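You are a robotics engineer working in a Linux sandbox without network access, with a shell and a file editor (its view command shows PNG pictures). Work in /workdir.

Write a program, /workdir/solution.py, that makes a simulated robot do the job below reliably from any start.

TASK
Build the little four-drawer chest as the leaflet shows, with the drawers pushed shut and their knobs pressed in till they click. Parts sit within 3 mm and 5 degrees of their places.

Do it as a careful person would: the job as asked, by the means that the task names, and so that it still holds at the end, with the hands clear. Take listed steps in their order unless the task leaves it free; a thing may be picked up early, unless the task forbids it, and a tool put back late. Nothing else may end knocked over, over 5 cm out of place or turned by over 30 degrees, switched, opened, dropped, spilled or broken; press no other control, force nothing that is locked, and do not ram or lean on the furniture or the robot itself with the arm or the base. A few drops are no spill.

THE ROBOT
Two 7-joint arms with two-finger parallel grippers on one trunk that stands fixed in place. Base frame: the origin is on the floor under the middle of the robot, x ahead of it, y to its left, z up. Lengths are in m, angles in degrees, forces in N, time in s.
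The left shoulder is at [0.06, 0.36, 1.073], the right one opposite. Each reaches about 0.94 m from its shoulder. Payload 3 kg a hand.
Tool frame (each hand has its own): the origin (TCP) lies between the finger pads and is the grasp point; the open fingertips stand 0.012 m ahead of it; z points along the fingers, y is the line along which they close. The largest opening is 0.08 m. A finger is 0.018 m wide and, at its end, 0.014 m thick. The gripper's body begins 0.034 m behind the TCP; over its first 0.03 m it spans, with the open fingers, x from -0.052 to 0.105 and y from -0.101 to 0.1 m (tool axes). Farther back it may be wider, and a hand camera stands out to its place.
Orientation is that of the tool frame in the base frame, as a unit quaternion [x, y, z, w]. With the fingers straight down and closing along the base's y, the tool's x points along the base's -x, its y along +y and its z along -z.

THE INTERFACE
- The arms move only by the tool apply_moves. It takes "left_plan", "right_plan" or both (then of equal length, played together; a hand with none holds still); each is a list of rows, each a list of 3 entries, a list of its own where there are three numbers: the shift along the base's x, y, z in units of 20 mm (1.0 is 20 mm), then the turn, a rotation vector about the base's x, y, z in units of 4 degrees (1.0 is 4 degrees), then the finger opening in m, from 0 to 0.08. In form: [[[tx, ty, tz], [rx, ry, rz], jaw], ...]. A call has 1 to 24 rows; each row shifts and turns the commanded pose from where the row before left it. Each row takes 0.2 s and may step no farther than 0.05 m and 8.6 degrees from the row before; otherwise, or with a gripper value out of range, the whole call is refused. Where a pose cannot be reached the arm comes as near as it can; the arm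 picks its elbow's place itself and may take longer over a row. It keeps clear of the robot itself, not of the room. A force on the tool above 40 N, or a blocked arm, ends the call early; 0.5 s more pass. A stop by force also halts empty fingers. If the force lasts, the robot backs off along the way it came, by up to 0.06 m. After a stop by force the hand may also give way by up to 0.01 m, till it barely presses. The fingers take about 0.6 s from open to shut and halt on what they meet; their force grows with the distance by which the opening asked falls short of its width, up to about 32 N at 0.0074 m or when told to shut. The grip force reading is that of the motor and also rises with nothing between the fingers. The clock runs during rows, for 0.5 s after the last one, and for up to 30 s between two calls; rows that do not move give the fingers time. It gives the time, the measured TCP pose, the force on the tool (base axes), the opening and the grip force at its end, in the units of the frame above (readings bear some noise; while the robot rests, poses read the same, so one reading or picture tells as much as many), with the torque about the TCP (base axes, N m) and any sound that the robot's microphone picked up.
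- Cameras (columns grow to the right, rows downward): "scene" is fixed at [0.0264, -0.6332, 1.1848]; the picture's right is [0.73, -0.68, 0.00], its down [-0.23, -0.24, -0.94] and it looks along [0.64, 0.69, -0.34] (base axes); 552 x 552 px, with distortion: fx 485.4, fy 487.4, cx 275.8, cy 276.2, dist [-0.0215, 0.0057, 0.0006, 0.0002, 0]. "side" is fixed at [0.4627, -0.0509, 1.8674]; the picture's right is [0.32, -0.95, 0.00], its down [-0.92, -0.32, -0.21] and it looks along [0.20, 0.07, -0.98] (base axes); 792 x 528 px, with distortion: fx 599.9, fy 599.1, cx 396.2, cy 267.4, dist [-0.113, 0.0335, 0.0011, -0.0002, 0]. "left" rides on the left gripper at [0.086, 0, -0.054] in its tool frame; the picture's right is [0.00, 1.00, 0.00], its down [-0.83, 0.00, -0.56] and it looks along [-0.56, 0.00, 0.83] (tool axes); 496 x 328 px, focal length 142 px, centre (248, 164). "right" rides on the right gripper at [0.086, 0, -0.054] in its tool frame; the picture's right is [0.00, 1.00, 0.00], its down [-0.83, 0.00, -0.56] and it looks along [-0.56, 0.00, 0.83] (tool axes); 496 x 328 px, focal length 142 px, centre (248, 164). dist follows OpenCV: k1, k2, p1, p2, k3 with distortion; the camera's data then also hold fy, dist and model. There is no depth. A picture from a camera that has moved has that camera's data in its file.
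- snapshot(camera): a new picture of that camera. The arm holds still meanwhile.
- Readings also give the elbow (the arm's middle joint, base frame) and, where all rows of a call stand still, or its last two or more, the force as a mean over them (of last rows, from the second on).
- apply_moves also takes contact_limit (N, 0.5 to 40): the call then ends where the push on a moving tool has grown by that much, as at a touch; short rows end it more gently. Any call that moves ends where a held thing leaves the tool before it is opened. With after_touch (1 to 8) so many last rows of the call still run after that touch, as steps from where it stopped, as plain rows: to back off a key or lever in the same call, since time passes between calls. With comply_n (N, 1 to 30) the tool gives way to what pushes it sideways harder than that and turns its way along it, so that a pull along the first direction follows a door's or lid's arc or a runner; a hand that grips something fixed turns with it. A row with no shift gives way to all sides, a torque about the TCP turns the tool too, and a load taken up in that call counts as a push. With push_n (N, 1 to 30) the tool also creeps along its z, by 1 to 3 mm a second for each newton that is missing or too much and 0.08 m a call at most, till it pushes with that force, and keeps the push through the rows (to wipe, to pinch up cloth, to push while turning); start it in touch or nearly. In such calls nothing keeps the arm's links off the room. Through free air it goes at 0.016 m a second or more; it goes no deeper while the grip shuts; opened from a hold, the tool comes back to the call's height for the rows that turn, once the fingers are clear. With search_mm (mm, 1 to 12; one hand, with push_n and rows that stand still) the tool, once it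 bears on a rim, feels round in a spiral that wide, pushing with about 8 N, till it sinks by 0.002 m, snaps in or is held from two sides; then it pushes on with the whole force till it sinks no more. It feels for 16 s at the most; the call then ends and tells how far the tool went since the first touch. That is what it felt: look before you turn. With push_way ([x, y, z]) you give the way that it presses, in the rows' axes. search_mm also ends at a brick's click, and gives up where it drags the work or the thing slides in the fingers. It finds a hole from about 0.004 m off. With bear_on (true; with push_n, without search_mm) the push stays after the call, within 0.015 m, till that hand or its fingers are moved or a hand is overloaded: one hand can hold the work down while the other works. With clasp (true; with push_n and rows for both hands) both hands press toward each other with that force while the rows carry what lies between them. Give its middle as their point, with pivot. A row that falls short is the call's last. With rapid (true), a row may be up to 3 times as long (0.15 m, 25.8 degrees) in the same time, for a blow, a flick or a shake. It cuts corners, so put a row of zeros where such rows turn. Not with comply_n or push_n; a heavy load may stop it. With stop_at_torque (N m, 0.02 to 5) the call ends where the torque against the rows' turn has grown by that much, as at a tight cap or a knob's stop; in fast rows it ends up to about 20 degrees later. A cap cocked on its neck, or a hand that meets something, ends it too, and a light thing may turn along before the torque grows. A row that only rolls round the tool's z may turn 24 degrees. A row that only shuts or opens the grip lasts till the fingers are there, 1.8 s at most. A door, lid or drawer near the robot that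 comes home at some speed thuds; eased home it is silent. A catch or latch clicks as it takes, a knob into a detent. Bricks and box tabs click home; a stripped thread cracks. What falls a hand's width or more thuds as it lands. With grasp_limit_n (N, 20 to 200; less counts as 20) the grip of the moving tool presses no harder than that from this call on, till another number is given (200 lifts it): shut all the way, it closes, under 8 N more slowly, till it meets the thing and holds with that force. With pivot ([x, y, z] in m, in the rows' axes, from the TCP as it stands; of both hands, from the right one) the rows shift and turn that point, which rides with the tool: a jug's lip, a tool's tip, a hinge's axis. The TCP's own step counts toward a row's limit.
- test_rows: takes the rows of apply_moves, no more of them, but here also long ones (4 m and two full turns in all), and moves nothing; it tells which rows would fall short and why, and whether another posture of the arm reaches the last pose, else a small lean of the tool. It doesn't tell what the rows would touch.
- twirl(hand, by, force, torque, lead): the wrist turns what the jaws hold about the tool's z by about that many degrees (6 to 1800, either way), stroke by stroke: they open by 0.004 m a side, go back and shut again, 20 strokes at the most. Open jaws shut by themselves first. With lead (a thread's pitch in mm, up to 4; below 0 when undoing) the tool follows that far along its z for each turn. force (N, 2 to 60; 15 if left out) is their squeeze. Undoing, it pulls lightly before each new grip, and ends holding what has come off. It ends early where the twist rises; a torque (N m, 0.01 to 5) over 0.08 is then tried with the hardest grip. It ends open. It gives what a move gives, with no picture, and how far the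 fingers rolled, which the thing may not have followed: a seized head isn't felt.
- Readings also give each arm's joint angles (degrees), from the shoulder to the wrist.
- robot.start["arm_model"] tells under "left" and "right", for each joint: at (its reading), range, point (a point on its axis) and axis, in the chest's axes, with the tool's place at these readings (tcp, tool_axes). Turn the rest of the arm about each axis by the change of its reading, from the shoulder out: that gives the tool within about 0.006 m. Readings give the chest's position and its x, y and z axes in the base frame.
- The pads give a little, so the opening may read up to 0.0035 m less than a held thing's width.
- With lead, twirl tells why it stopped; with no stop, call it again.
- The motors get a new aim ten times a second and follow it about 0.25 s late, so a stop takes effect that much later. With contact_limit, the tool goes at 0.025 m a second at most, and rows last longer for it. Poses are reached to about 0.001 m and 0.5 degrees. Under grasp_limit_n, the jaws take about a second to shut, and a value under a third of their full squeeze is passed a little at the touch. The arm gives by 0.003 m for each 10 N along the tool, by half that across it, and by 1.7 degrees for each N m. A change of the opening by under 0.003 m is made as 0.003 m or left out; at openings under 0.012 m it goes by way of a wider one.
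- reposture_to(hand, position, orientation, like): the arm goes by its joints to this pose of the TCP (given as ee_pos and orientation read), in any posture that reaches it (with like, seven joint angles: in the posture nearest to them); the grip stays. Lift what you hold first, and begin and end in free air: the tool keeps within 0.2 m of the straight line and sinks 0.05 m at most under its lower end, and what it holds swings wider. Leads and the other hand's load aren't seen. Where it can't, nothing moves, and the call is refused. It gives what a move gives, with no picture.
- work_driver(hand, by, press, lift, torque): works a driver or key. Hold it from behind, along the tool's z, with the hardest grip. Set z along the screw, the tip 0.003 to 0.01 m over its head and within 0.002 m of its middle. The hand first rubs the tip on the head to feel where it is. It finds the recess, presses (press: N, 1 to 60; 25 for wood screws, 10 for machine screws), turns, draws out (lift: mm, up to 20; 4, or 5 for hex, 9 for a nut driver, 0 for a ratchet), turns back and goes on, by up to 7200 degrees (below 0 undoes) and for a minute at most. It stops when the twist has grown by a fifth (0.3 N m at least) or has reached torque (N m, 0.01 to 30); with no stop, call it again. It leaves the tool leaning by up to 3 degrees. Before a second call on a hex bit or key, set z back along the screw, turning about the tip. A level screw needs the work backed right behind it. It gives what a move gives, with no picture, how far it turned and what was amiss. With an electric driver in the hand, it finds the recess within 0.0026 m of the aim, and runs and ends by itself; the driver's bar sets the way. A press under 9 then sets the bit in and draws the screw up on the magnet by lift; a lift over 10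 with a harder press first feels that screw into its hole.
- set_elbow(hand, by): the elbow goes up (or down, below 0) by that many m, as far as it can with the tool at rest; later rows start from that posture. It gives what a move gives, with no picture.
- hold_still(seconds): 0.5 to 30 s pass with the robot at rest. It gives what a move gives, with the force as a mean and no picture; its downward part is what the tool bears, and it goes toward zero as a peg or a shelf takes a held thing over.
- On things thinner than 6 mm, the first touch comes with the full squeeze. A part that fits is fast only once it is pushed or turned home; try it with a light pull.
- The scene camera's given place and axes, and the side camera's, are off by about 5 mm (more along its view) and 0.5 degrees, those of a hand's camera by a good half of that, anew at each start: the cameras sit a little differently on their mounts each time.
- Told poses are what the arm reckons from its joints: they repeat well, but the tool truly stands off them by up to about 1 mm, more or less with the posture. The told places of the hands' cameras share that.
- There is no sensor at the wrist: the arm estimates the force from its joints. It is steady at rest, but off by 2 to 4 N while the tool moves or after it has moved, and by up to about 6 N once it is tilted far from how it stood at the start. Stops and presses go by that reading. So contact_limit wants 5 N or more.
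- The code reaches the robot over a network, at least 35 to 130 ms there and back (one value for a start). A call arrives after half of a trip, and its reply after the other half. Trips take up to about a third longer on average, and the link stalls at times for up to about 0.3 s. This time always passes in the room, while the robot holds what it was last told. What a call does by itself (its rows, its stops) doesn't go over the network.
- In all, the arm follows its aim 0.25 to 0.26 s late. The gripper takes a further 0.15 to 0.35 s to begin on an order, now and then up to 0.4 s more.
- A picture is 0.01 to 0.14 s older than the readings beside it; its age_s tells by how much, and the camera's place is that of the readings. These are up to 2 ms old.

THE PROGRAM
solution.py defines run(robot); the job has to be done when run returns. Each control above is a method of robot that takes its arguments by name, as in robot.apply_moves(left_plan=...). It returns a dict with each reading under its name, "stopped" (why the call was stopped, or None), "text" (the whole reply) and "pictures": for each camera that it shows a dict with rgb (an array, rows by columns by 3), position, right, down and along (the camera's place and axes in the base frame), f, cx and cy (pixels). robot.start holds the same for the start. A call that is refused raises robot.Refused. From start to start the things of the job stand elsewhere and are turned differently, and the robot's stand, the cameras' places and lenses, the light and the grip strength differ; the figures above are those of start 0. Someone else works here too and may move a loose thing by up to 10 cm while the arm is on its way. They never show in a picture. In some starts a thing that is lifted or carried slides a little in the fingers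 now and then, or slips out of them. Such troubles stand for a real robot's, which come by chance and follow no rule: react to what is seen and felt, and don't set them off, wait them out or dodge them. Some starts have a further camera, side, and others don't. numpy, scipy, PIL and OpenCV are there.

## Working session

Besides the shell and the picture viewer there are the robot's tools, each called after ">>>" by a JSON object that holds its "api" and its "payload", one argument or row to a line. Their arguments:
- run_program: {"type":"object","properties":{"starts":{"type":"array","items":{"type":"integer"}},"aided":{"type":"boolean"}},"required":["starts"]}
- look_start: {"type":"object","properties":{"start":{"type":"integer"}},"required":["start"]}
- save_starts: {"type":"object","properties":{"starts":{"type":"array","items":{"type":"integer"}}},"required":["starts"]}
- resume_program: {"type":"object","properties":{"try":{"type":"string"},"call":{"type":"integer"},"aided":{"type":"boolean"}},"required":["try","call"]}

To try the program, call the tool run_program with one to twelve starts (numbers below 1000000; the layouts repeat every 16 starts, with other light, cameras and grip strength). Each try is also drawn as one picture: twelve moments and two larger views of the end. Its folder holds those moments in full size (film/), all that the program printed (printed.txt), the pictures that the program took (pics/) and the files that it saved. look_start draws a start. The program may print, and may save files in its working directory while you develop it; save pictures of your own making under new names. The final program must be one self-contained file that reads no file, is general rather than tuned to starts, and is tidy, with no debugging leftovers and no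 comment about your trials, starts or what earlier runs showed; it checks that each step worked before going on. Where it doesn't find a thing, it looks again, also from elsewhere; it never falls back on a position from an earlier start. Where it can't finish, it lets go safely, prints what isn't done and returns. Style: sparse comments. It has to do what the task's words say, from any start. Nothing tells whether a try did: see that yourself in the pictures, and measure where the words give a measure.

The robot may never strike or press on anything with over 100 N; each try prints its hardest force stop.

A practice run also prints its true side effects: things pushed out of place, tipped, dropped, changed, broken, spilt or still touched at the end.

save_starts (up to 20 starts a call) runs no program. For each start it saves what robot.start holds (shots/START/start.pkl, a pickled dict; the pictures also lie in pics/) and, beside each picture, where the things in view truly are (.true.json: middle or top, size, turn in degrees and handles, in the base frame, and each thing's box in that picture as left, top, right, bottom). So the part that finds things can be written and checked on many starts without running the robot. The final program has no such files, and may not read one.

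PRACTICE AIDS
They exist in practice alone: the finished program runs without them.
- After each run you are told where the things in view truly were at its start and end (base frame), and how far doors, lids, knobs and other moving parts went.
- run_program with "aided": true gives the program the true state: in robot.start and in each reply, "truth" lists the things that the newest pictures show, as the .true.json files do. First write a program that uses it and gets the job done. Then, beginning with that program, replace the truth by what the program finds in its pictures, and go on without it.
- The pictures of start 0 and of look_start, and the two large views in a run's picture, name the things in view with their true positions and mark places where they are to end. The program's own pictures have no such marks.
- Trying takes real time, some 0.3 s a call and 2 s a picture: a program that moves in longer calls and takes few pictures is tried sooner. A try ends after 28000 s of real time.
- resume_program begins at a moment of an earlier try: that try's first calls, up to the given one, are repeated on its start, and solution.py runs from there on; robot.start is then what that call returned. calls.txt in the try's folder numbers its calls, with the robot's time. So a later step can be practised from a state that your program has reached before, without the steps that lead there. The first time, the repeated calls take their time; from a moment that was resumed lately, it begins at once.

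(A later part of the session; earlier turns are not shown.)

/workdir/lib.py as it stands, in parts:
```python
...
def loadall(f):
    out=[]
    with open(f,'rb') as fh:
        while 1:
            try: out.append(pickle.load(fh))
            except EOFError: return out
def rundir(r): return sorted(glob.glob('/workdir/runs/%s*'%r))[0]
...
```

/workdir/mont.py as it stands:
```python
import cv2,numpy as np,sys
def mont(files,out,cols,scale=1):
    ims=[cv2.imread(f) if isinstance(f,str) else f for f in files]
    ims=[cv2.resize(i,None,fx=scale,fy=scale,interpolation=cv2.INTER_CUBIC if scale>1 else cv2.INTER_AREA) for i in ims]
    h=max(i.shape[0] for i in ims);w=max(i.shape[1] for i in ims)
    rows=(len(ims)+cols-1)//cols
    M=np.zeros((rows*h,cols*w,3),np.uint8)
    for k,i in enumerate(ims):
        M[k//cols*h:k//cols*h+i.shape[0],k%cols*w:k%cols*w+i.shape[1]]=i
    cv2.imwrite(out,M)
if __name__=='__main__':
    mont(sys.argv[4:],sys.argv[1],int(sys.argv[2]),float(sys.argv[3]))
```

>>> {"api": "run_program", "payload": {
  "starts": [93,94,95,96,97,98,99,101],
  "aided": true
}}

```text
start 93: the program ran to its end; ended at 974 s after 710 calls; force stops 1, the hardest at 40 N; side effects: none; picture: runs/075_start93/film.png
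truly, at the start (base frame, m): chest plinth middle [0.859, 0.053, 0.751], turned -10.0 degrees; left side panel middle [0.687, 0.418, 0.801], turned -90.0 degrees; right side panel middle [0.688, 0.294, 0.801], turned -90.0 degrees; middle panel middle [0.684, 0.356, 0.801], turned -90.0 degrees; back panel middle [0.7, 0.216, 0.797], turned 0.0 degrees; dowel middle [0.698, 0.045, 0.755], turned 180.0 degrees; dowel middle [0.694, 0.076, 0.755], turned -47.0 degrees; chest top middle [0.849, 0.362, 0.768], turned -90.0 degrees; small drawer middle [0.833, -0.12, 0.771], turned -91.0 degrees; small drawer middle [0.832, -0.193, 0.771], turned -91.0 degrees; small drawer middle [0.831, -0.266, 0.771], turned -91.0 degrees; small drawer middle [0.83, -0.339, 0.771], turned -91.0 degrees; drawer knob middle [0.708, -0.117, 0.758], turned -91.0 degrees; drawer knob middle [0.707, -0.19, 0.758], turned -91.0 degrees; drawer knob middle [0.706, -0.263, 0.758], turned -91.0 degrees; drawer knob middle [0.705, -0.336, 0.758], turned -91.0 degrees
truly, at the end (base frame, m): chest plinth middle [0.733, 0.064, 0.751], turned -91.0 degrees; left side panel middle [0.737, 0.128, 0.806], turned -91.0 degrees; right side panel middle [0.735, 0.0, 0.806], turned -91.0 degrees; middle panel middle [0.729, 0.064, 0.806], turned -91.0 degrees; back panel middle [0.78, 0.063, 0.81], turned -91.0 degrees; dowel middle [0.732, -0.003, 0.859], turned -12.0 degrees; dowel middle [0.734, 0.131, 0.859], turned -57.0 degrees; chest top middle [0.733, 0.064, 0.877], turned -91.0 degrees; small drawer middle [0.73, 0.031, 0.835], turned -91.0 degrees; small drawer middle [0.732, 0.098, 0.784], turned -91.0 degrees; small drawer middle [0.73, 0.03, 0.784], turned -91.0 degrees; small drawer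 middle [0.732, 0.098, 0.835], turned -91.0 degrees; drawer knob middle [0.679, 0.099, 0.784], turned -91.0 degrees; drawer knob middle [0.677, 0.031, 0.784], turned -91.0 degrees; drawer knob middle [0.677, 0.032, 0.835], turned -91.0 degrees; drawer knob middle [0.679, 0.099, 0.835], turned -91.0 degrees
_be16 ey71 g_p205 trouble: the left side panel slipped out of the fingers
pan256 pan286 pan318 bac358 dow400 trouble: the dowel slipped out of the fingers
dow535 top581 dra631 639 dra674 684 dra722 730 dra820 828 kno863 kno894 kno924 kno956

start 94: the program ran to its end; ended at 488 s after 354 calls; force stops 0; side effects: none; picture: runs/075_start94/film.png
truly, at the start (base frame, m): chest plinth middle [0.761, -0.018, 0.751], turned -100.0 degrees; left side panel middle [0.63, 0.371, 0.801], turned -89.0 degrees; right side panel middle [0.631, 0.247, 0.801], turned -89.0 degrees; middle panel middle [0.627, 0.309, 0.801], turned -89.0 degrees; back panel middle [0.644, 0.169, 0.797], turned 1.0 degrees; dowel middle [0.633, 0.095, 0.755], turned 133.0 degrees; dowel middle [0.661, 0.107, 0.755], turned -144.0 degrees; chest top middle [0.781, 0.306, 0.768], turned 89.0 degrees; small drawer middle [0.782, -0.171, 0.771], turned -90.0 degrees; small drawer middle [0.782, -0.244, 0.771], turned -90.0 degrees; small drawer middle [0.782, -0.317, 0.771], turned -90.0 degrees; small drawer middle [0.782, -0.39, 0.771], turned -90.0 degrees; drawer knob middle [0.656, -0.17, 0.758], turned -90.0 degrees; drawer knob middle [0.656, -0.243, 0.758], turned -90.0 degrees; drawer knob middle [0.656, -0.316, 0.758], turned -90.0 degrees; drawer knob middle [0.656, -0.389, 0.758], turned -90.0 degrees
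truly, at the end (base frame, m): chest plinth middle [0.682, 0.022, 0.751], turned -89.0 degrees; left side panel middle [0.684, 0.086, 0.806], turned -89.0 degrees; right side panel middle [0.685, -0.047, 0.807], turned -89.0 degrees; middle panel middle [0.678, -0.007, 0.802], turned -94.0 degrees; back panel middle [0.644, 0.169, 0.797], turned 1.0 degrees; dowel middle [0.592, -0.161, 0.755], turned 134.0 degrees; dowel middle [0.699, -0.196, 0.764], turned -144.0 degrees; chest top middle [0.781, 0.307, 0.768], turned 89.0 degrees; small drawer middle [0.782, -0.17, 0.771], turned -90.0 degrees; small drawer middle [0.782, -0.243, 0.771], turned -90.0 degrees; small drawer middle [0.782, -0.316, 0.771], turned -90.0 degrees; small drawer middle [0.782, -0.389, 0.771], turned -90.0 degrees; drawer knob middle [0.656, -0.17, 0.758], turned -90.0 degrees; drawer knob middle [0.656, -0.243, 0.758], turned -90.0 degrees; drawer knob middle [0.656, -0.316, 0.758], turned -90.0 degrees; drawer knob middle [0.656, -0.389, 0.758], turned -90.0 degrees
_be16 ey68 g_p184 pan220 pan251 trouble: the middle panel slipped out of the fingers
trouble: no way to fit the middle panel
trouble: no way to fit the middle panel
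trouble: no way to fit the middle panel
trouble: no way to fit the middle panel
Not finished: no way to fit the middle panel - not fitted: middle panel, back panel, dowel, dowel, top, drawer, drawer, drawer, drawer, knob, knob, knob, knob

start 95: the program ran to its end; ended at 954 s after 725 calls; force stops 0; side effects: none; picture: runs/075_start95/film.png
truly, at the start (base frame, m): chest plinth middle [0.837, -0.005, 0.751], turned -89.0 degrees; left side panel middle [0.674, 0.374, 0.801], turned -91.0 degrees; right side panel middle [0.672, 0.25, 0.801], turned -91.0 degrees; middle panel middle [0.67, 0.312, 0.801], turned -91.0 degrees; back panel middle [0.682, 0.172, 0.797], turned -1.0 degrees; dowel middle [0.685, -0.006, 0.755], turned -61.0 degrees; dowel middle [0.683, 0.049, 0.755], turned 57.0 degrees; chest top middle [0.835, 0.314, 0.768], turned -91.0 degrees; small drawer middle [0.805, -0.172, 0.771], turned -83.0 degrees; small drawer middle [0.814, -0.244, 0.771], turned -83.0 degrees; small drawer middle [0.823, -0.317, 0.771], turned -83.0 degrees; small drawer middle [0.832, -0.389, 0.771], turned -83.0 degrees; drawer knob middle [0.681, -0.187, 0.758], turned -83.0 degrees; drawer knob middle [0.69, -0.259, 0.758], turned -83.0 degrees; drawer knob middle [0.698, -0.331, 0.758], turned -83.0 degrees; drawer knob middle [0.707, -0.404, 0.758], turned -83.0 degrees
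truly, at the end (base frame, m): chest plinth middle [0.733, 0.022, 0.751], turned -90.0 degrees; left side panel middle [0.736, 0.086, 0.806], turned -90.0 degrees; right side panel middle [0.737, -0.043, 0.806], turned -90.0 degrees; middle panel middle [0.73, 0.022, 0.806], turned -90.0 degrees; back panel middle [0.781, 0.022, 0.81], turned -90.0 degrees; dowel middle [0.733, 0.089, 0.859], turned -56.0 degrees; dowel middle [0.733, -0.046, 0.859], turned 57.0 degrees; chest top middle [0.732, 0.022, 0.877], turned 90.0 degrees; small drawer middle [0.731, 0.055, 0.784], turned -90.0 degrees; small drawer middle [0.731, -0.011, 0.784], turned -90.0 degrees; small drawer middle [0.731, 0.056, 0.835], turned -90.0 degrees; small drawer middle [0.731, -0.012, 0.835], turned -90.0 degrees; drawer knob middle [0.678, 0.055, 0.784], turned -90.0 degrees; drawer knob middle [0.679, -0.011, 0.784], turned -90.0 degrees; drawer knob middle [0.678, 0.055, 0.835], turned -90.0 degrees; drawer knob middle [0.679, -0.013, 0.835], turned -90.0 degrees
_be15 ey64 g_p187 pan219 pan250 pan282 bac322 dow369 dow411 top448 dra495 503 dra537 544 dra577 586 trouble: the drawer is not where it was
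dra692 699 kno726 kno754 kno846 kno933

start 96: the program ran to its end; ended at 1019 s after 744 calls; force stops 0; side effects: none; picture: runs/075_start96/film.png
truly, at the start (base frame, m): chest plinth middle [0.708, 0.043, 0.751], turned 106.0 degrees; left side panel middle [0.637, 0.421, 0.801], turned -92.0 degrees; right side panel middle [0.632, 0.297, 0.801], turned -92.0 degrees; middle panel middle [0.632, 0.359, 0.801], turned -92.0 degrees; back panel middle [0.641, 0.218, 0.797], turned -2.0 degrees; dowel middle [0.738, 0.23, 0.764], turned -51.0 degrees; dowel middle [0.643, 0.185, 0.764], turned 33.0 degrees; chest top middle [0.83, 0.371, 0.768], turned 32.0 degrees; small drawer middle [0.782, -0.121, 0.771], turned -90.0 degrees; small drawer middle [0.782, -0.194, 0.771], turned -90.0 degrees; small drawer middle [0.782, -0.267, 0.771], turned -90.0 degrees; small drawer middle [0.782, -0.34, 0.771], turned -90.0 degrees; drawer knob middle [0.656, -0.12, 0.758], turned -90.0 degrees; drawer knob middle [0.656, -0.193, 0.758], turned -90.0 degrees; drawer knob middle [0.656, -0.266, 0.758], turned -90.0 degrees; drawer knob middle [0.656, -0.339, 0.758], turned -90.0 degrees
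truly, at the end (base frame, m): chest plinth middle [0.689, 0.07, 0.751], turned -91.0 degrees; left side panel middle [0.693, 0.135, 0.806], turned -91.0 degrees; right side panel middle [0.69, 0.006, 0.806], turned -91.0 degrees; middle panel middle [0.685, 0.071, 0.806], turned -91.0 degrees; back panel middle [0.736, 0.07, 0.81], turned -91.0 degrees; dowel middle [0.691, 0.137, 0.859], turned -170.0 degrees; dowel middle [0.688, 0.003, 0.859], turned 10.0 degrees; chest top middle [0.689, 0.07, 0.877], turned -91.0 degrees; small drawer middle [0.687, 0.105, 0.835], turned -91.0 degrees; small drawer middle [0.687, 0.104, 0.784], turned -91.0 degrees; small drawer middle [0.685, 0.037, 0.784], turned -91.0 degrees; small drawer middle [0.686, 0.037, 0.835], turned -91.0 degrees; drawer knob middle [0.635, 0.106, 0.784], turned -91.0 degrees; drawer knob middle [0.632, 0.038, 0.784], turned -91.0 degrees; drawer knob middle [0.635, 0.106, 0.835], turned -91.0 degrees; drawer knob middle [0.633, 0.038, 0.835], turned -91.0 degrees
_be14 ey64 g_p125 pan166 pan208 pan241 bac281 dow361 trouble: no way to take a dowel
trouble: no way to take a dowel
trouble: no way to take a dowel
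dow536 top573 dra623 630 trouble: the drawer is not where it was
dra730 739 dra773 781 dra817 824 kno852 kno880 kno911 kno1000

start 97: the program ran to its end; ended at 1189 s after 879 calls; force stops 0; side effects: none; picture: runs/075_start97/film.png
truly, at the start (base frame, m): chest plinth middle [0.624, -0.445, 0.751], turned 118.0 degrees; left side panel middle [0.82, -0.096, 0.801], turned -140.0 degrees; right side panel middle [0.725, -0.175, 0.801], turned -140.0 degrees; middle panel middle [0.77, -0.133, 0.801], turned -140.0 degrees; back panel middle [0.673, -0.235, 0.797], turned -50.0 degrees; dowel middle [0.725, -0.261, 0.764], turned -18.0 degrees; dowel middle [0.468, -0.349, 0.755], turned 77.0 degrees; chest top middle [0.88, -0.257, 0.768], turned -140.0 degrees; small drawer middle [0.538, -0.567, 0.771], turned -135.0 degrees; small drawer middle [0.486, -0.619, 0.771], turned -135.0 degrees; small drawer middle [0.435, -0.67, 0.771], turned -135.0 degrees; small drawer middle [0.383, -0.722, 0.771], turned -135.0 degrees; drawer knob middle [0.45, -0.478, 0.758], turned -135.0 degrees; drawer knob middle [0.398, -0.53, 0.758], turned -135.0 degrees; drawer knob middle [0.347, -0.581, 0.758], turned -135.0 degrees; drawer knob middle [0.295, -0.633, 0.758], turned -135.0 degrees
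truly, at the end (base frame, m): chest plinth middle [0.572, -0.356, 0.751], turned -119.0 degrees; left side panel middle [0.606, -0.301, 0.806], turned -119.0 degrees; right side panel middle [0.543, -0.413, 0.806], turned -119.0 degrees; middle panel middle [0.568, -0.354, 0.806], turned -119.0 degrees; back panel middle [0.613, -0.378, 0.81], turned -119.0 degrees; dowel middle [0.54, -0.414, 0.859], turned -18.0 degrees; dowel middle [0.605, -0.296, 0.859], turned -128.0 degrees; chest top middle [0.572, -0.355, 0.877], turned -119.0 degrees; small drawer middle [0.553, -0.384, 0.784], turned -119.0 degrees; small drawer middle [0.585, -0.325, 0.784], turned -119.0 degrees; small drawer middle [0.586, -0.325, 0.835], turned -119.0 degrees; small drawer middle [0.552, -0.384, 0.835], turned -119.0 degrees; drawer knob middle [0.539, -0.299, 0.784], turned -119.0 degrees; drawer knob middle [0.507, -0.358, 0.784], turned -119.0 degrees; drawer knob middle [0.54, -0.299, 0.835], turned -119.0 degrees; drawer knob middle [0.506, -0.358, 0.835], turned -119.0 degrees
_be13 ey65 g_p149 pan183 pan214 pan246 bac286 dow360 dow431 top462 dra526 533 dra628 636 dra729 737 dra832 841 kno869 trouble: the right hand did not get to its place
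kno987 kno1079 kno1172

start 98: the program ran to its end; ended at 935 s after 678 calls; force stops 0; side effects: none; picture: runs/075_start98/film.png
truly, at the start (base frame, m): chest plinth middle [0.829, 0.03, 0.751], turned 175.0 degrees; left side panel middle [0.638, 0.412, 0.801], turned -90.0 degrees; right side panel middle [0.638, 0.288, 0.801], turned -90.0 degrees; middle panel middle [0.635, 0.35, 0.801], turned -90.0 degrees; back panel middle [0.65, 0.21, 0.797], turned 0.0 degrees; dowel middle [0.656, 0.157, 0.755], turned 144.0 degrees; dowel middle [0.676, 0.13, 0.755], turned 128.0 degrees; chest top middle [0.815, 0.331, 0.768], turned 74.0 degrees; small drawer middle [0.782, -0.121, 0.771], turned -90.0 degrees; small drawer middle [0.782, -0.194, 0.771], turned -90.0 degrees; small drawer middle [0.782, -0.267, 0.771], turned -90.0 degrees; small drawer middle [0.782, -0.34, 0.771], turned -90.0 degrees; drawer knob middle [0.656, -0.12, 0.758], turned -90.0 degrees; drawer knob middle [0.656, -0.193, 0.758], turned -90.0 degrees; drawer knob middle [0.656, -0.266, 0.758], turned -90.0 degrees; drawer knob middle [0.656, -0.339, 0.758], turned -90.0 degrees
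truly, at the end (base frame, m): chest plinth middle [0.684, 0.065, 0.751], turned -92.0 degrees; left side panel middle [0.689, 0.129, 0.806], turned -92.0 degrees; right side panel middle [0.685, 0.0, 0.806], turned -92.0 degrees; middle panel middle [0.681, 0.065, 0.806], turned -91.0 degrees; back panel middle [0.731, 0.063, 0.81], turned -92.0 degrees; dowel middle [0.682, -0.002, 0.859], turned -36.0 degrees; dowel middle [0.686, 0.132, 0.859], turned -58.0 degrees; chest top middle [0.683, 0.065, 0.877], turned -92.0 degrees; small drawer middle [0.681, 0.031, 0.835], turned -92.0 degrees; small drawer middle [0.683, 0.098, 0.784], turned -92.0 degrees; small drawer middle [0.68, 0.031, 0.784], turned -91.0 degrees; small drawer middle [0.683, 0.099, 0.835], turned -92.0 degrees; drawer knob middle [0.63, 0.1, 0.784], turned -92.0 degrees; drawer knob middle [0.628, 0.033, 0.784], turned -91.0 degrees; drawer knob middle [0.628, 0.032, 0.835], turned -92.0 degrees; drawer knob middle [0.63, 0.101, 0.835], turned -92.0 degrees
_be16 ey68 g_p200 pan233 pan266 pan298 bac338 dow403 dow457 top500 dra550 560 dra596 604 dra643 651 dra742 751 kno777 kno804 kno830 kno918

start 99: the program ran to its end; ended at 916 s after 652 calls; force stops 0; side effects: none; picture: runs/075_start99/film.png
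truly, at the start (base frame, m): chest plinth middle [0.875, 0.051, 0.751], turned -179.0 degrees; left side panel middle [0.688, 0.412, 0.801], turned -90.0 degrees; right side panel middle [0.688, 0.288, 0.801], turned -90.0 degrees; middle panel middle [0.685, 0.35, 0.801], turned -90.0 degrees; back panel middle [0.7, 0.21, 0.797], turned 0.0 degrees; dowel middle [0.785, 0.235, 0.764], turned 38.0 degrees; dowel middle [0.724, 0.146, 0.755], turned 115.0 degrees; chest top middle [0.833, 0.362, 0.768], turned 88.0 degrees; small drawer middle [0.832, -0.121, 0.771], turned -90.0 degrees; small drawer middle [0.832, -0.194, 0.771], turned -90.0 degrees; small drawer middle [0.832, -0.267, 0.771], turned -90.0 degrees; small drawer middle [0.832, -0.34, 0.771], turned -90.0 degrees; drawer knob middle [0.706, -0.12, 0.758], turned -90.0 degrees; drawer knob middle [0.706, -0.193, 0.758], turned -90.0 degrees; drawer knob middle [0.706, -0.266, 0.758], turned -90.0 degrees; drawer knob middle [0.706, -0.339, 0.758], turned -90.0 degrees
truly, at the end (base frame, m): chest plinth middle [0.733, 0.064, 0.751], turned -91.0 degrees; left side panel middle [0.736, 0.129, 0.806], turned -91.0 degrees; right side panel middle [0.735, 0.0, 0.806], turned -90.0 degrees; middle panel middle [0.729, 0.065, 0.806], turned -91.0 degrees; back panel middle [0.78, 0.064, 0.81], turned -91.0 degrees; dowel middle [0.732, -0.003, 0.859], turned -79.0 degrees; dowel middle [0.733, 0.131, 0.859], turned -56.0 degrees; chest top middle [0.732, 0.064, 0.877], turned 90.0 degrees; small drawer middle [0.73, 0.031, 0.835], turned -91.0 degrees; small drawer middle [0.731, 0.098, 0.784], turned -91.0 degrees; small drawer middle [0.73, 0.032, 0.784], turned -91.0 degrees; small drawer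 middle [0.731, 0.099, 0.835], turned -90.0 degrees; drawer knob middle [0.678, 0.099, 0.784], turned -91.0 degrees; drawer knob middle [0.678, 0.032, 0.784], turned -91.0 degrees; drawer knob middle [0.678, 0.032, 0.835], turned -91.0 degrees; drawer knob middle [0.678, 0.099, 0.835], turned -90.0 degrees
_be16 ey70 g_p194 pan238 pan270 pan306 bac348 dow393 dow468 top498 dra552 562 dra600 609 dra645 653 dra749 757 kno795 kno826 kno858 kno896

start 101: the program ran to its end; ended at 948 s after 678 calls; force stops 0; side effects: none; picture: runs/075_start101/film.png
truly, at the start (base frame, m): chest plinth middle [0.808, 0.084, 0.751], turned 84.0 degrees; left side panel middle [0.627, 0.455, 0.801], turned -92.0 degrees; right side panel middle [0.623, 0.331, 0.801], turned -92.0 degrees; middle panel middle [0.622, 0.393, 0.801], turned -92.0 degrees; back panel middle [0.632, 0.252, 0.797], turned -2.0 degrees; dowel middle [0.626, 0.1, 0.755], turned -5.0 degrees; dowel middle [0.638, 0.125, 0.755], turned -8.0 degrees; chest top middle [0.824, 0.4, 0.768], turned 60.0 degrees; small drawer middle [0.782, -0.071, 0.771], turned -90.0 degrees; small drawer middle [0.782, -0.144, 0.771], turned -90.0 degrees; small drawer middle [0.782, -0.217, 0.771], turned -90.0 degrees; small drawer middle [0.782, -0.29, 0.771], turned -90.0 degrees; drawer knob middle [0.656, -0.07, 0.758], turned -90.0 degrees; drawer knob middle [0.656, -0.143, 0.758], turned -90.0 degrees; drawer knob middle [0.656, -0.216, 0.758], turned -90.0 degrees; drawer knob middle [0.656, -0.289, 0.758], turned -90.0 degrees
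truly, at the end (base frame, m): chest plinth middle [0.687, 0.101, 0.751], turned -90.0 degrees; left side panel middle [0.69, 0.165, 0.806], turned -90.0 degrees; right side panel middle [0.689, 0.037, 0.806], turned -90.0 degrees; middle panel middle [0.683, 0.101, 0.806], turned -90.0 degrees; back panel middle [0.734, 0.101, 0.81], turned -90.0 degrees; dowel middle [0.686, 0.168, 0.859], turned -5.0 degrees; chest top middle [0.686, 0.101, 0.877], turned 90.0 degrees; small drawer middle [0.684, 0.067, 0.835], turned -90.0 degrees; small drawer middle [0.684, 0.135, 0.784], turned -90.0 degrees; small drawer middle [0.683, 0.067, 0.784], turned -90.0 degrees; small drawer middle [0.684, 0.135, 0.835], turned -90.0 degrees; drawer knob middle [0.632, 0.135, 0.835], turned -90.0 degrees; drawer knob middle [0.632, 0.135, 0.784], turned -90.0 degrees; drawer knob middle [0.631, 0.068, 0.784], turned -90.0 degrees; drawer knob middle [0.631, 0.068, 0.835], turned -90.0 degrees
_be16 ey66 g_p225 pan258 pan289 pan321 bac362 dow427 dow499 top528 dra577 585 dra620 627 dra663 670 dra759 767 kno792 kno818 kno846 kno930
```

```bash
cd /workdir; grep -c leant runs/075*/trace.txt; grep -h across runs/075*/trace.txt | cut -c1-110; grep -n "TROUBLE" runs/075_start94/trace.txt; cat tv.py | head -30; cat g9.py
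```

```text
runs/075_start101/trace.txt:0
runs/075_start93/trace.txt:0
runs/075_start94/trace.txt:0
runs/075_start95/trace.txt:0
runs/075_start96/trace.txt:0
runs/075_start97/trace.txt:0
runs/075_start98/trace.txt:0
runs/075_start99/trace.txt:0
# across v47 False m0.82 off [-0.3  0.  -0.6] r[0. 0. 0.] TRUE[0.6 0.6 1.4]
# across v49 False m0.73 off [-0.3  0.  -0.6] r[0. 0. 0.] TRUE[0.7 0.7 0.4]
# across v51 False m0.77 off [-0.3  0.  -0.6] r[0. 0. 0.] TRUE[0.4 0.7 1.1]
# across v52 False m0.75 off [-0.  -0.  -0.4] r[ 0.  -0.2  0. ] TRUE[0.6 0.3 0.5]
# across v51 False m0.79 off [-0.1  0.  -0.4] r[0. 0. 0.] TRUE[-0.6 -1.2  0.5]
# across v53 False m0.85 off [-0.1  0.  -0.4] r[0. 0. 0.] TRUE[-0.6 -1.  -0.4]
# across v54 False m0.64 off [0.7 0.  0.5] r[ 0. -0. -0.] TRUE[-0.2 -0.8 -1.3]
# across v50 False m0.78 off [-0.3  0.  -0.4] r[0. 0. 0.] TRUE[-0.6 -0.4 -0.6]
# across v52 False m0.77 off [-0.3  0.  -0.4] r[0. 0. 0.] TRUE[ 0.3 -0.4 -0.1]
# across v53 False m0.64 off [0.7 0.1 0.4] r[ 0.  -0.1  0. ] TRUE[-0.4  0.3 -1.5]
# across v43 False m0.69 off [-0.5  0.   0.5] r[0. 0. 0.] TRUE[-0.4 -0.7 -0.1]
# across v45 False m0.71 off [-0.5  0.   0.5] r[0. 0. 0.] TRUE[ 0.7 -0.6  0.3]
# across v46 False m0.65 off [-0.4  0.2  1.1] r[-0.   0.2 -0. ] TRUE[-0.1 -0.3 -0.3]
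# across v42 False m0.00 off [ 0.1  0.  -0.1] r[0. 0. 0.] TRUE[0.2 0.9 1.7]
# across v44 False m0.00 off [ 0.1  0.  -0.1] r[0. 0. 0.] TRUE[0.1 0.3 1.5]
# across v45 False m0.00 off [0.4 0.  0.1] r[ 0.1 -0.2  0. ] TRUE[1.  0.4 1.3]
# across v48 False m0.80 off [-0.3  0.   0.4] r[0. 0. 0.] TRUE[-0.2 -0.3  1.7]
# across v50 False m0.76 off [-0.3  0.   0.4] r[0. 0. 0.] TRUE[0.3 0.  1.5]
# across v51 False m0.66 off [ 0.2 -0.1  1.2] r[0.  0.2 0. ] TRUE[0.5 0.6 0.7]
# across v49 False m0.87 off [-0.5  0.  -0.1] r[0. 0. 0.] TRUE[ 0.1 -0.4  1.5]
# across v51 False m0.82 off [-0.5  0.  -0.1] r[0. 0. 0.] TRUE[-0.5 -1.   0.8]
# across v52 False m0.81 off [0.4 0.2 0.8] r[-0.  0. -0.] TRUE[-0.6 -0.1 -0. ]
128:# TROUBLE the middle panel slipped out of the fingers
140:# TROUBLE no way to fit the middle panel
149:# TROUBLE no way to fit the middle panel
158:# TROUBLE no way to fit the middle panel
167:# TROUBLE no way to fit the middle panel
"""compact trace: tv.py run t0 t1 [all]"""
import sys,re,glob
d=sorted(glob.glob('runs/%s*'%sys.argv[1]))[0]; t0,t1=float(sys.argv[2]),float(sys.argv[3]); t=0; full=len(sys.argv)>4
L=open(d+'/trace.txt').read().split('\n'); 
def sq(l):
    l=re.sub(r'\s+',' ',l).replace('[ ','[').replace(' ]',']').replace("'",'').replace('apply ','').replace('contact_limit','cl')
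    l=re.sub(r', push_way: \[.*?\]','',l); l=re.sub(r'stopped in row (\d+) \(\w+ hand\): the force on the tool changed.*',r'TOUCH\1',l)
    l=re.sub(r'(\d)\.([ \]])',r'\1\2',l).replace('w0.0','w').replace('r[0 0 ','r[').replace('r[-0 0 ','r[').replace(' side panel','').replace(' panel','')
    l=re.sub(r'the \w+ tool went since the first touch: ','went',l).replace('push_n','p').replace('search_mm','S').replace('r[0 -0 ','r[').replace('r[-0 -0 ','r[').replace(' TRUE',' T').replace('# sight','#S').replace('# held','#H')
    return l[:150]
for i,l in enumerate(L):
    if not l: continue
    l,_,q=l.partition(' @')
    if sys.argv[-1]=='q': l=re.sub(r' F\[.*','',l)+' '+q.replace(', ',' ')
    l=re.sub(r'(\| )?hardest press of base[^|]*(\| )?','',l)
    if l[0]!='#': t=float(l.split()[0])
    if t0<=t<=t1:
        nxt=L[i+1] if i+1<len(L) else ''
        plain=l[0]!='#' and '{' not in l and re.search(r'w0\.\d+ *$',l)
        if full or not plain or '{' in nxt: print(sq(l))
from lib import *
import sys
d=rundir(sys.argv[1]); T=loadall(d+'/troubles.pkl'); i=int(sys.argv[2]); e=T[i]; k=int(sys.argv[3])
for t in T: print(t['msg'],t['nviews'],t['state']['time_s'],None if t['parts'][k][0] is None else show(t['parts'][k][0]))
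V,eyes=loadviews(d); W=setworld(World(),e)
for h,E in zip(HANDS,e['eyes']): eyes[h].pose=E
ims=[overlay(V[n],[W.parts[k]],2,(60,440,40,300),W.scene) for n in range(e['nviews']-4,e['nviews'])]
cv2.imwrite('/tmp/a.png',np.vstack([np.hstack(ims[:2]),np.hstack(ims[2:])]))
```

View /workdir/runs/075_start94/film.png

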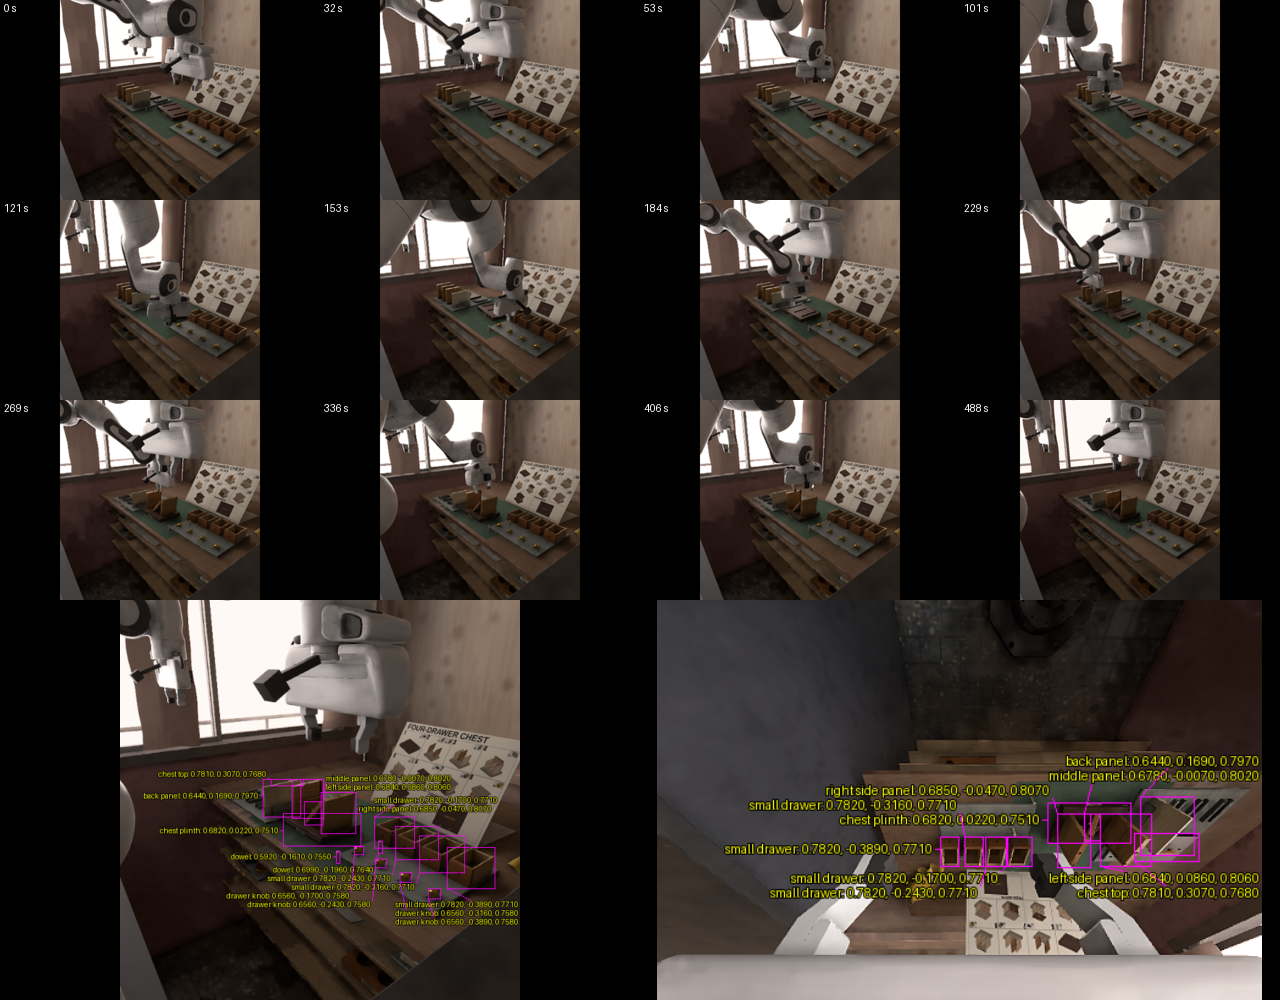

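```bash
cd /workdir; export OMP_NUM_THREADS=1; python3 g9.py 075_start94 2 3; python3 tv.py 075_start94 252 272 all | tail -14; python3 - <<'E'
from lib import *
d=rundir('075_start94')
for e in loadall(d+'/events.pkl')[-2:]:
    print([ (t['name'],t['centre'],t.get('tilt')) for t in e['truth'] if 'panel' in t['name']])
E
```

```text
the middle panel slipped out of the fingers 40 268.9 [678.14  22.93 799.57] r[ -0.11   0.34 -89.43]
no way to fit the middle panel 47 320.8 [676.08  27.55 762.19] r[ -4.32  41.27 -93.52]
no way to fit the middle panel 54 369.9 [676.4   27.4  762.13] r[ -4.29  41.39 -93.44]
no way to fit the middle panel 61 418.2 [676.26  27.32 762.37] r[ -4.45  41.24 -93.76]
no way to fit the middle panel 68 467.4 [676.36  27.49 762.07] r[ -4.22  41.36 -93.44]
255.4 l n12 [626.9 310.2 894] r[179.9 0.2 -179.7] F[0.4 -1.2 -0.1] w319 
#S v38 middle m0.84 [626.8 309.8 748.6] r[-89.4] T[0.2 -0.8 0.4]
256.5 l n1 [627.2 310.1 874.9] r[179.8 0.1 -179.1] F[-0.3 -0.3 0.5] w319 
#S v39 middle m0.68 [627.1 310.1 748.7] r[-89.1] T[-0.1 -1.1 0.3]
259.1 l n8 {cl: 6} [627.3 310.3 839.1] r[179.8 0.1 -179.1] F[0.4 -1.6 0.6] w319 
260.3 l n1 [627.4 310.2 837.9] r[179.9 0 -179.1] F[0.3 -2.4 -0.6] w120 
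261.3 l n2 [627.4 310.2 837.9] r[179.9 0 -179.1] F[0.4 -2.3 -0.6] w120 
262.9 l n5 [627 310 850.3] r[179.8 0 -179.1] F[-0.3 -1.6 -2.5] w120 
# TROUBLE the middle slipped out of the fingers
270.5 l n5 [678.3 22.3 929.1] r[179.7 -0.1 -179.4] F[0.3 -1.6 0.2] w000 
[('left side panel', [0.684, 0.086, 0.806], 0), ('right side panel', [0.685, -0.042, 0.806], 0), ('middle panel', [0.627, 0.309, 0.801], 0), ('back panel', [0.644, 0.169, 0.797], 0)]
[('left side panel', [0.684, 0.086, 0.806], 0), ('right side panel', [0.685, -0.042, 0.806], 0), ('middle panel', [0.627, 0.309, 0.801], 0), ('back panel', [0.644, 0.169, 0.797], 0)]
```

View /tmp/a.png

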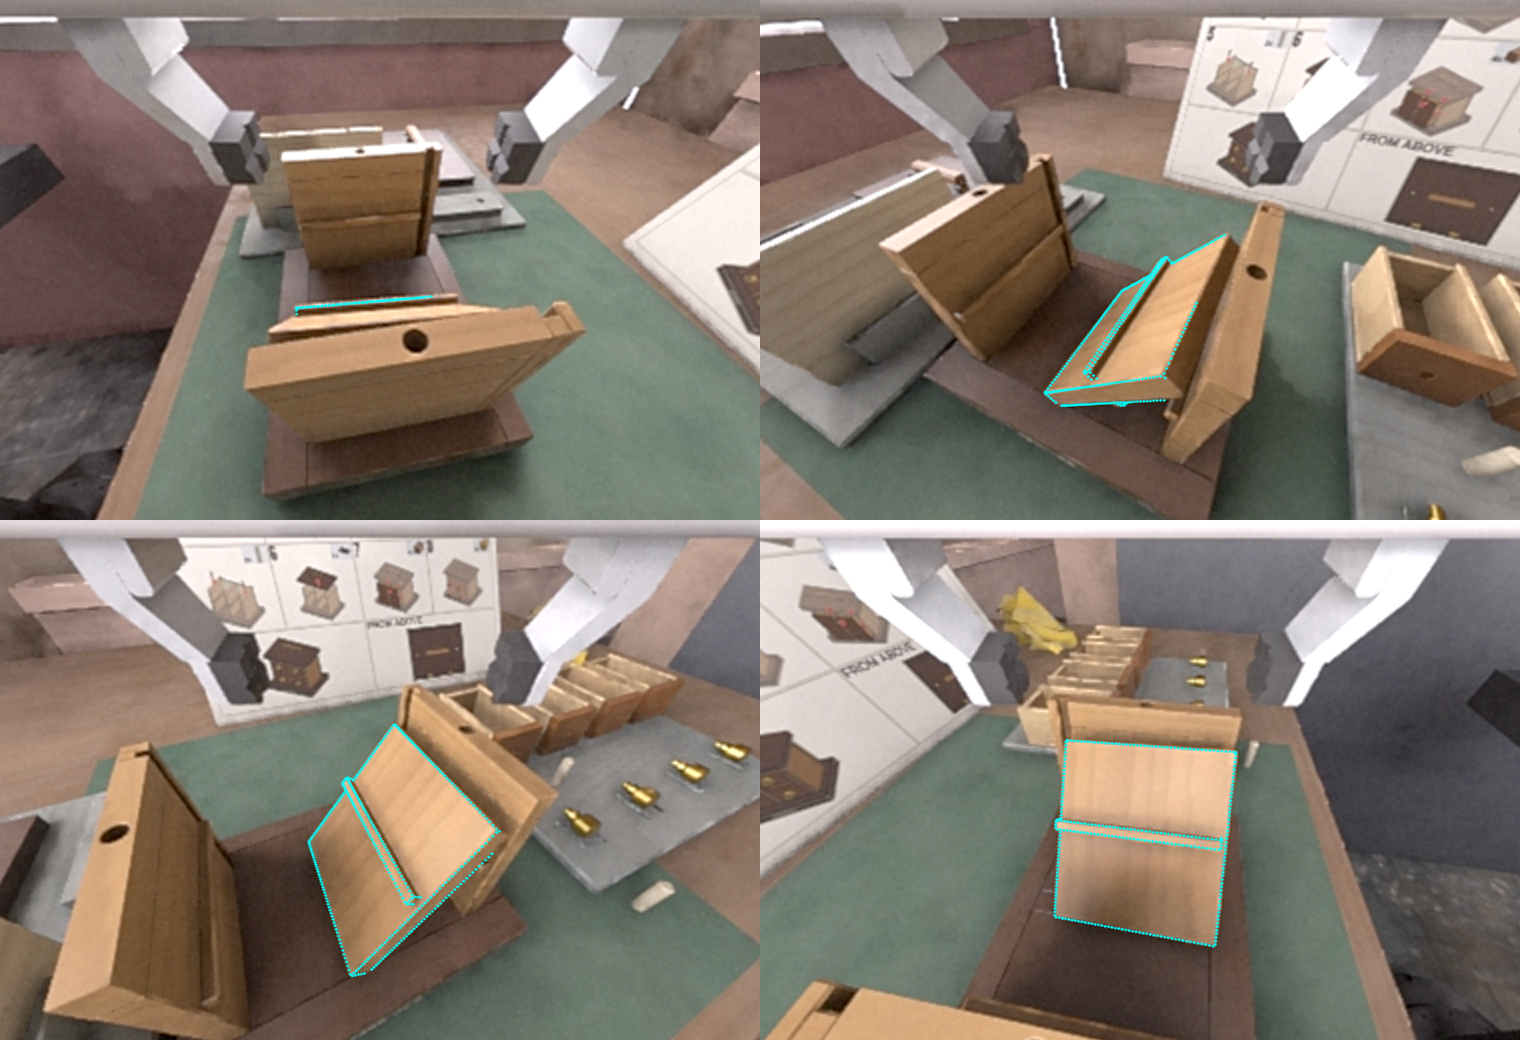

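```bash
cd /workdir; export OMP_NUM_THREADS=1; python3 tv.py 075_start93 404 535 | cut -c1-140 | head -70
```

```text
#S v64 dowel m0.90 [750.3 -145.9 749.7] r[0] T[0.7 -1.1 -0.7]
419.6 r n1 [750.3 -145.6 796.1] r[-179.9 -0.1 180] F[-1.4 0.6 -0.8] w241 
421.2 r n5 {cl: 6} [749.8 -145.9 771.8] r[-179.8 -0.2 180] F[-0.8 0.5 -1] w241 
# TROUBLE the dowel slipped out of the fingers
#S v70 dowel m0.83 [746.3 -130.6 749.7] r[-0] T[0.7 -0.4 -0.7]
456.6 r n1 [746.6 -130.4 795.8] r[-180 0 179.9] F[0.6 0.3 -0.6] w241 
458.2 r n5 {cl: 6} [746.6 -130.6 771.8] r[-179.9 0 179.9] F[-0.5 0.7 -0.5] w241 
459.3 r n1 [746.6 -130.7 771.6] r[-179.9 0 179.9] F[-0.4 0.8 -0.8] w078 stopped in row 1 (right hand): the force on the tool passed its limi
#H v71 dowel m0.19 off [-0.1 0 0.2] r[0] T[-0.9 -0.5 -0.1]
#S v71 plinth m0.81 [727 70.8 740.4] r[-90.4] T[1 -0.8 -0.4]
#H v72 dowel m0.26 off [-0.1 0 0.2] r[0] T[-0.4 -0.5 -1.2]
#S v72 plinth m0.77 [727.1 70.7 740.9] r[-90.3] T[0.9 -0.7 -0.9]
474.4 r n2 {cl: 6} [726.2 2.9 883.7] r[179.9 -0 -0.5] F[-0.5 0.5 -0.8] w078 
475.5 r n3 {cl: 6} [726.6 2.6 880.7] r[179.9 0.1 -0.5] F[-0.6 0.5 0.2] w078 TOUCH3
476.7 r n3 {p: 12} [726.7 3.7 880.9] r[-180 -0.2 -0.3] F[-1.9 -0.9 11.8] w078 
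493.5 r n3 {p: 9, S: 3} [727.7 3.2 873.5] r[-179.8 -1 -0.5] F[-3.3 0.8 6] w078 went[0.0009, -0.0006, -0.0072]
500.5 r n1 [726.1 3.7 922] r[179.8 -0.2 -0.6] F[-0.6 1.2 -0.9] w000 
502.7 r n8 {cl: 6} [726.1 4 893.5] r[179.8 -0.2 -0.6] F[0.2 -0.1 -0.1] w000 TOUCH8
504.3 r n5 {p: 12} [727.3 5.1 892.7] r[-179.9 -0.2 -0.6] F[-1.7 0.2 13.1] w000 
506.5 r n8 {p: 30, bear_on: True} [728 6.9 891.2] r[-179.8 -0.6 -0.7] F[-4.6 -0.8 30.2] w000 
513.1 r hold_ n0 {seconds: 6} [728.3 6.7 890.3] r[-179.8 -0.5 -0.6] F[-3.9 -0.9 27.5] w000 
519.7 r hold_ n0 {seconds: 6} [728.2 6.7 888.8] r[-179.8 -0.5 -0.6] F[-4.4 -1.1 28.4] w000 
526.2 r hold_ n0 {seconds: 6} [728.2 5.9 886.1] r[-179.8 -0.6 -0.6] F[-2.9 -0.5 28.7] w000 
532.8 r hold_ n0 {seconds: 6} [728.5 5.8 886.1] r[-179.8 -0.6 -0.6] F[-2.2 -0.5 28.1] w000 
#S v73 plinth m0.86 [727.1 68.4 740.6] r[-90.6] T[0.9 -1.4 -0.6]
# # fit_top
```

```bash
cd /workdir; export OMP_NUM_THREADS=1; python3 tv.py 075_start96 361 500 | cut -c1-140 | head -50; echo; python3 tv.py 075_start97 869 925 q | cut -c1-150 | head -40
```

```text
# TROUBLE no way to take a dowel
# TROUBLE no way to take a dowel
#S v65 dowel m0.68 [644.5 187.3 748.7] r[0] T[-2.5 -1.3 0.3]
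430.8 l n1 [645.3 198 795.2] r[179.9 35.6 90.1] F[-0.1 0.1 0.1] w238 
432.2 l n4 {cl: 6} [644.9 187.4 779.9] r[180 35.7 90.2] F[0.7 -0.3 -0.8] w238 
#H v66 dowel m0.50 off [0.1 0.1 -0.1] r[-0] T[0.5 -2.5 0.9]
439.9 l n1 [698.3 258.5 797.5] r[180 35.7 90.2] F[0.2 -1.4 -0.9] w070 
441.8 l n6 {cl: 5} [699.1 258.6 779.8] r[180 35.7 90.2] F[0.5 0.4 0.4] w070 TOUCH6
#S v67 dowel m0.69 [698.6 258.7 748.7] r[0] T[0.4 -1.7 0.3]
#S v70 dowel m0.85 [698.5 258.3 748.7] r[0] T[0.5 -1.3 0.3]
459.7 l n1 [699 258.3 795.1] r[179.8 0.1 -150] F[-1 0.6 0.3] w239 
461.3 l n5 {cl: 6} [698.9 258.1 770.4] r[179.8 0.1 -150] F[-0.5 0.2 -0.3] w239 
#H v71 dowel m0.30 off [-0.2 -0.1 0.1] r[0] T[0.1 0.1 -1.6]
#S v71 plinth m0.65 [680 78.3 739.8] r[-90.7] T[-0 -1.3 0.2]
#H v72 dowel m0.34 off [-0.2 -0.1 0.1] r[0] T[0 0 -2.3]
#S v72 plinth m0.59 [680.3 78.4 739.7] r[-90.7] T[-0.3 -1.4 0.3]
474.4 l n2 {cl: 6} [679.8 10.8 882.6] r[179.8 -0 179] F[-0.7 0.4 -0.1] w074 
475.8 l n3 {cl: 6} [680.2 10.4 878.4] r[179.8 0.1 179] F[-0.7 0.1 0.3] w072 TOUCH3
476.9 l n3 {p: 12} [680.2 10 878.2] r[179.9 0.3 178.9] F[-3.9 0.4 11.8] w072 
493.7 l n3 {p: 9, S: 3} [680 11 875.2] r[180 0.3 178.2] F[1.1 -1.8 7.2] w072 went[-0.0002, 0.0008, -0.003]
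494.8 l n3 {p: 15} [680 10.9 875.1] r[-179.8 0.6 178.9] F[-1.9 -1 14] w072 

869.4 r n5 [451.5 -331.8 793.7] r[179.8 -46.9 -28] e[22 -35 136] q[-5 14 15 156 -133 42 -14] M[0.02 0.02 0.14]
# # fit_knob 
871.2 l n5 [635.8 -312.9 912.9] r[134.8 0.2 1.3] e[32 17 111] q[28 71 38 51 1 33 -147] M[0.22 -0.11 0.04]
876.9 l n24 [341 69 1088.4] r[177.5 5.3 122.2] e[-4 37 138] q[23 -32 22 146 12 58 -21] M[0.09 -0.22 -0.02]
878.3 l n4 [307.2 112.2 1088.5] r[-179.7 -0 135.2] e[-8 39 137] q[22 -39 21 150 14 68 -12] M[-0.05 -0.06 0.0]
879.2 l n1 [308.3 112.1 1089.5] r[-179.8 -0.2 135.2] e[-8 38 137] q[22 -39 21 150 14 68 -12] M[-0.03 -0.02 0.03]
885.6 r n24 [441.8 -470.2 858.4] r[-177.8 -1.5 -129.7] e[14 -38 139] q[-10 0 -6 158 -6 21 -61] M[-0.26 -0.32 -0.1]
887.8 r n8 [450.3 -478.6 810.3] r[-179.9 -0 -134.8] e[20 -39 137] q[-11 11 -5 154 4 15 -65] M[-0.07 -0.2 -0.09]
#S v106 knob m0.86 [450.2 -478.3 757.7] r[-134.9] T[-0.2 0.3 0.3] 
889.6 r n5 [450.1 -478.5 789] r[-179.9 -0 -134.8] e[22 -40 136] q[-12 15 -4 153 5 11 -66] M[-0.14 -0.06 -0.01]
#S v107 knob m0.87 [450.4 -478.5 757.7] r[-134.9] T[-0.4 0.5 0.3] 
891.4 r n5 {cl: 6} [449.7 -478.7 765.9] r[-179.9 -0 -134.8] e[24 -41 134] q[-13 20 -2 152 6 8 -67] M[0.04 -0.18 -0.04]
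892.6 r n1 [449.6 -478.7 765.9] r[-179.9 -0 -135] e[24 -41 134] q[-13 20 -2 152 6 8 -67] M[0.03 -0.17 -0.04]
893.6 r n2 [449.6 -478.7 765.9] r[-179.9 -0 -135] e[24 -41 134] q[-13 20 -2 152 6 8 -67] M[0.04 -0.16 -0.04]
895.3 r n5 [449.7 -478.7 777.8] r[-179.9 -0 -134.8] e[23 -40 135] q[-13 18 -3 153 6 10 -66] M[0.02 -0.17 -0.04]
897.5 r n7 [397.4 -530.6 783.9] r[-179.9 -0 -135] e[20 -42 136] q[-22 14 -3 158 6 8 -76] M[-0.11 0.01 -0.03]
#H v108 knob m0.87 off [-0.9 0.6 -0.2] r[0] T[-0.8 0.6 0.7] 
898.5 r n1 [397.3 -529.6 783.6] r[-179.9 -0 -135.4] e[20 -42 136] q[-22 14 -3 158 6 8 -76] M[-0.09 0.13 -0.06]
900.3 r n6 {cl: 5} [397.7 -529.8 765.8] r[-179.9 -0 -135.3] e[22 -43 135] q[-23 18 -2 157 6 5 -76] M[-0.18 -0.14 0.06]
901.5 r n1 [397.7 -529.8 765.8] r[-179.9 -0 -135.3] e[22 -43 135] q[-23 18 -2 157 6 5 -76] M[-0.17 -0.14 0.06]
902.4 r n1 [397.7 -529.8 765.8] r[-179.9 -0 -135.3] e[22 -43 135] q[-23 18 -2 157 6 5 -76] M[-0.16 -0.14 0.06]
903.8 r n4 [396.8 -529.6 805.9] r[-179.9 -0 -135.3] e[18 -41 137] q[-21 9 -5 159 4 12 -74] M[0.09 0.05 -0.01]
#S v109 knob m0.91 [397.9 -530.2 757.6] r[-134.6] T[0.1 1.2 0.4] 
909.7 r n24 [307 -607.1 1089] r[179.6 -0 135.2] e[-3 -27 137] q[-45 -37 0 151 0 66 -1] M[0.04 -0.22 -0.06]
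910.5 r n1 [307.2 -607.1 1089] r[179.7 0 135.4] e[-3 -27 137] q[-45 -37 0 151 0 66 -1] M[0.03 -0.19 -0.06]
916.5 l n24 [638.1 -314.6 1043.8] r[135.3 0.2 1.9] e[31 16 116] q[29 63 37 46 1 44 -140] M[0.12 -0.06 -0.05]
918.2 l n5 [638.7 -314.3 940.4] r[135.4 0.2 1.9] e[32 16 112] q[29 70 37 50 0 36 -144] M[0.02 0.1 0.02]
#S v110 plinth m0.91 [565.5 -354.2 739.5] r[-118.5] T[0.5 0.2 0.5] 
920.2 l n6 [637.7 -313.3 898.7] r[134.8 -0.3 1.5] e[32 16 110] q[29 73 38 50 0 32 -147] M[0.11 -0.22 0.08]
921.6 l n3 {cl: 6} [638 -313.3 889.9] r[134.8 -0.2 1.4] e[32 16 110] q[29 74 38 49 0 32 -148] M[0.19 -0.12 0.11]
923.1 l n4 {p: 26, bear_on: True} [639.4 -313.9 889.8] r[134.3 -0.5 1.5] e[32 16 109] q[29 75 38 48 0 32 -148] M[0.26 0.13 0.02]
924.7 r n3 [304.7 -605 1060.3] r[179.3 0.2 135.4] e[-2 -28 138] q[-45 -36 0 154 1 61 -1] M[0.12 -0.1 -0.11]
```

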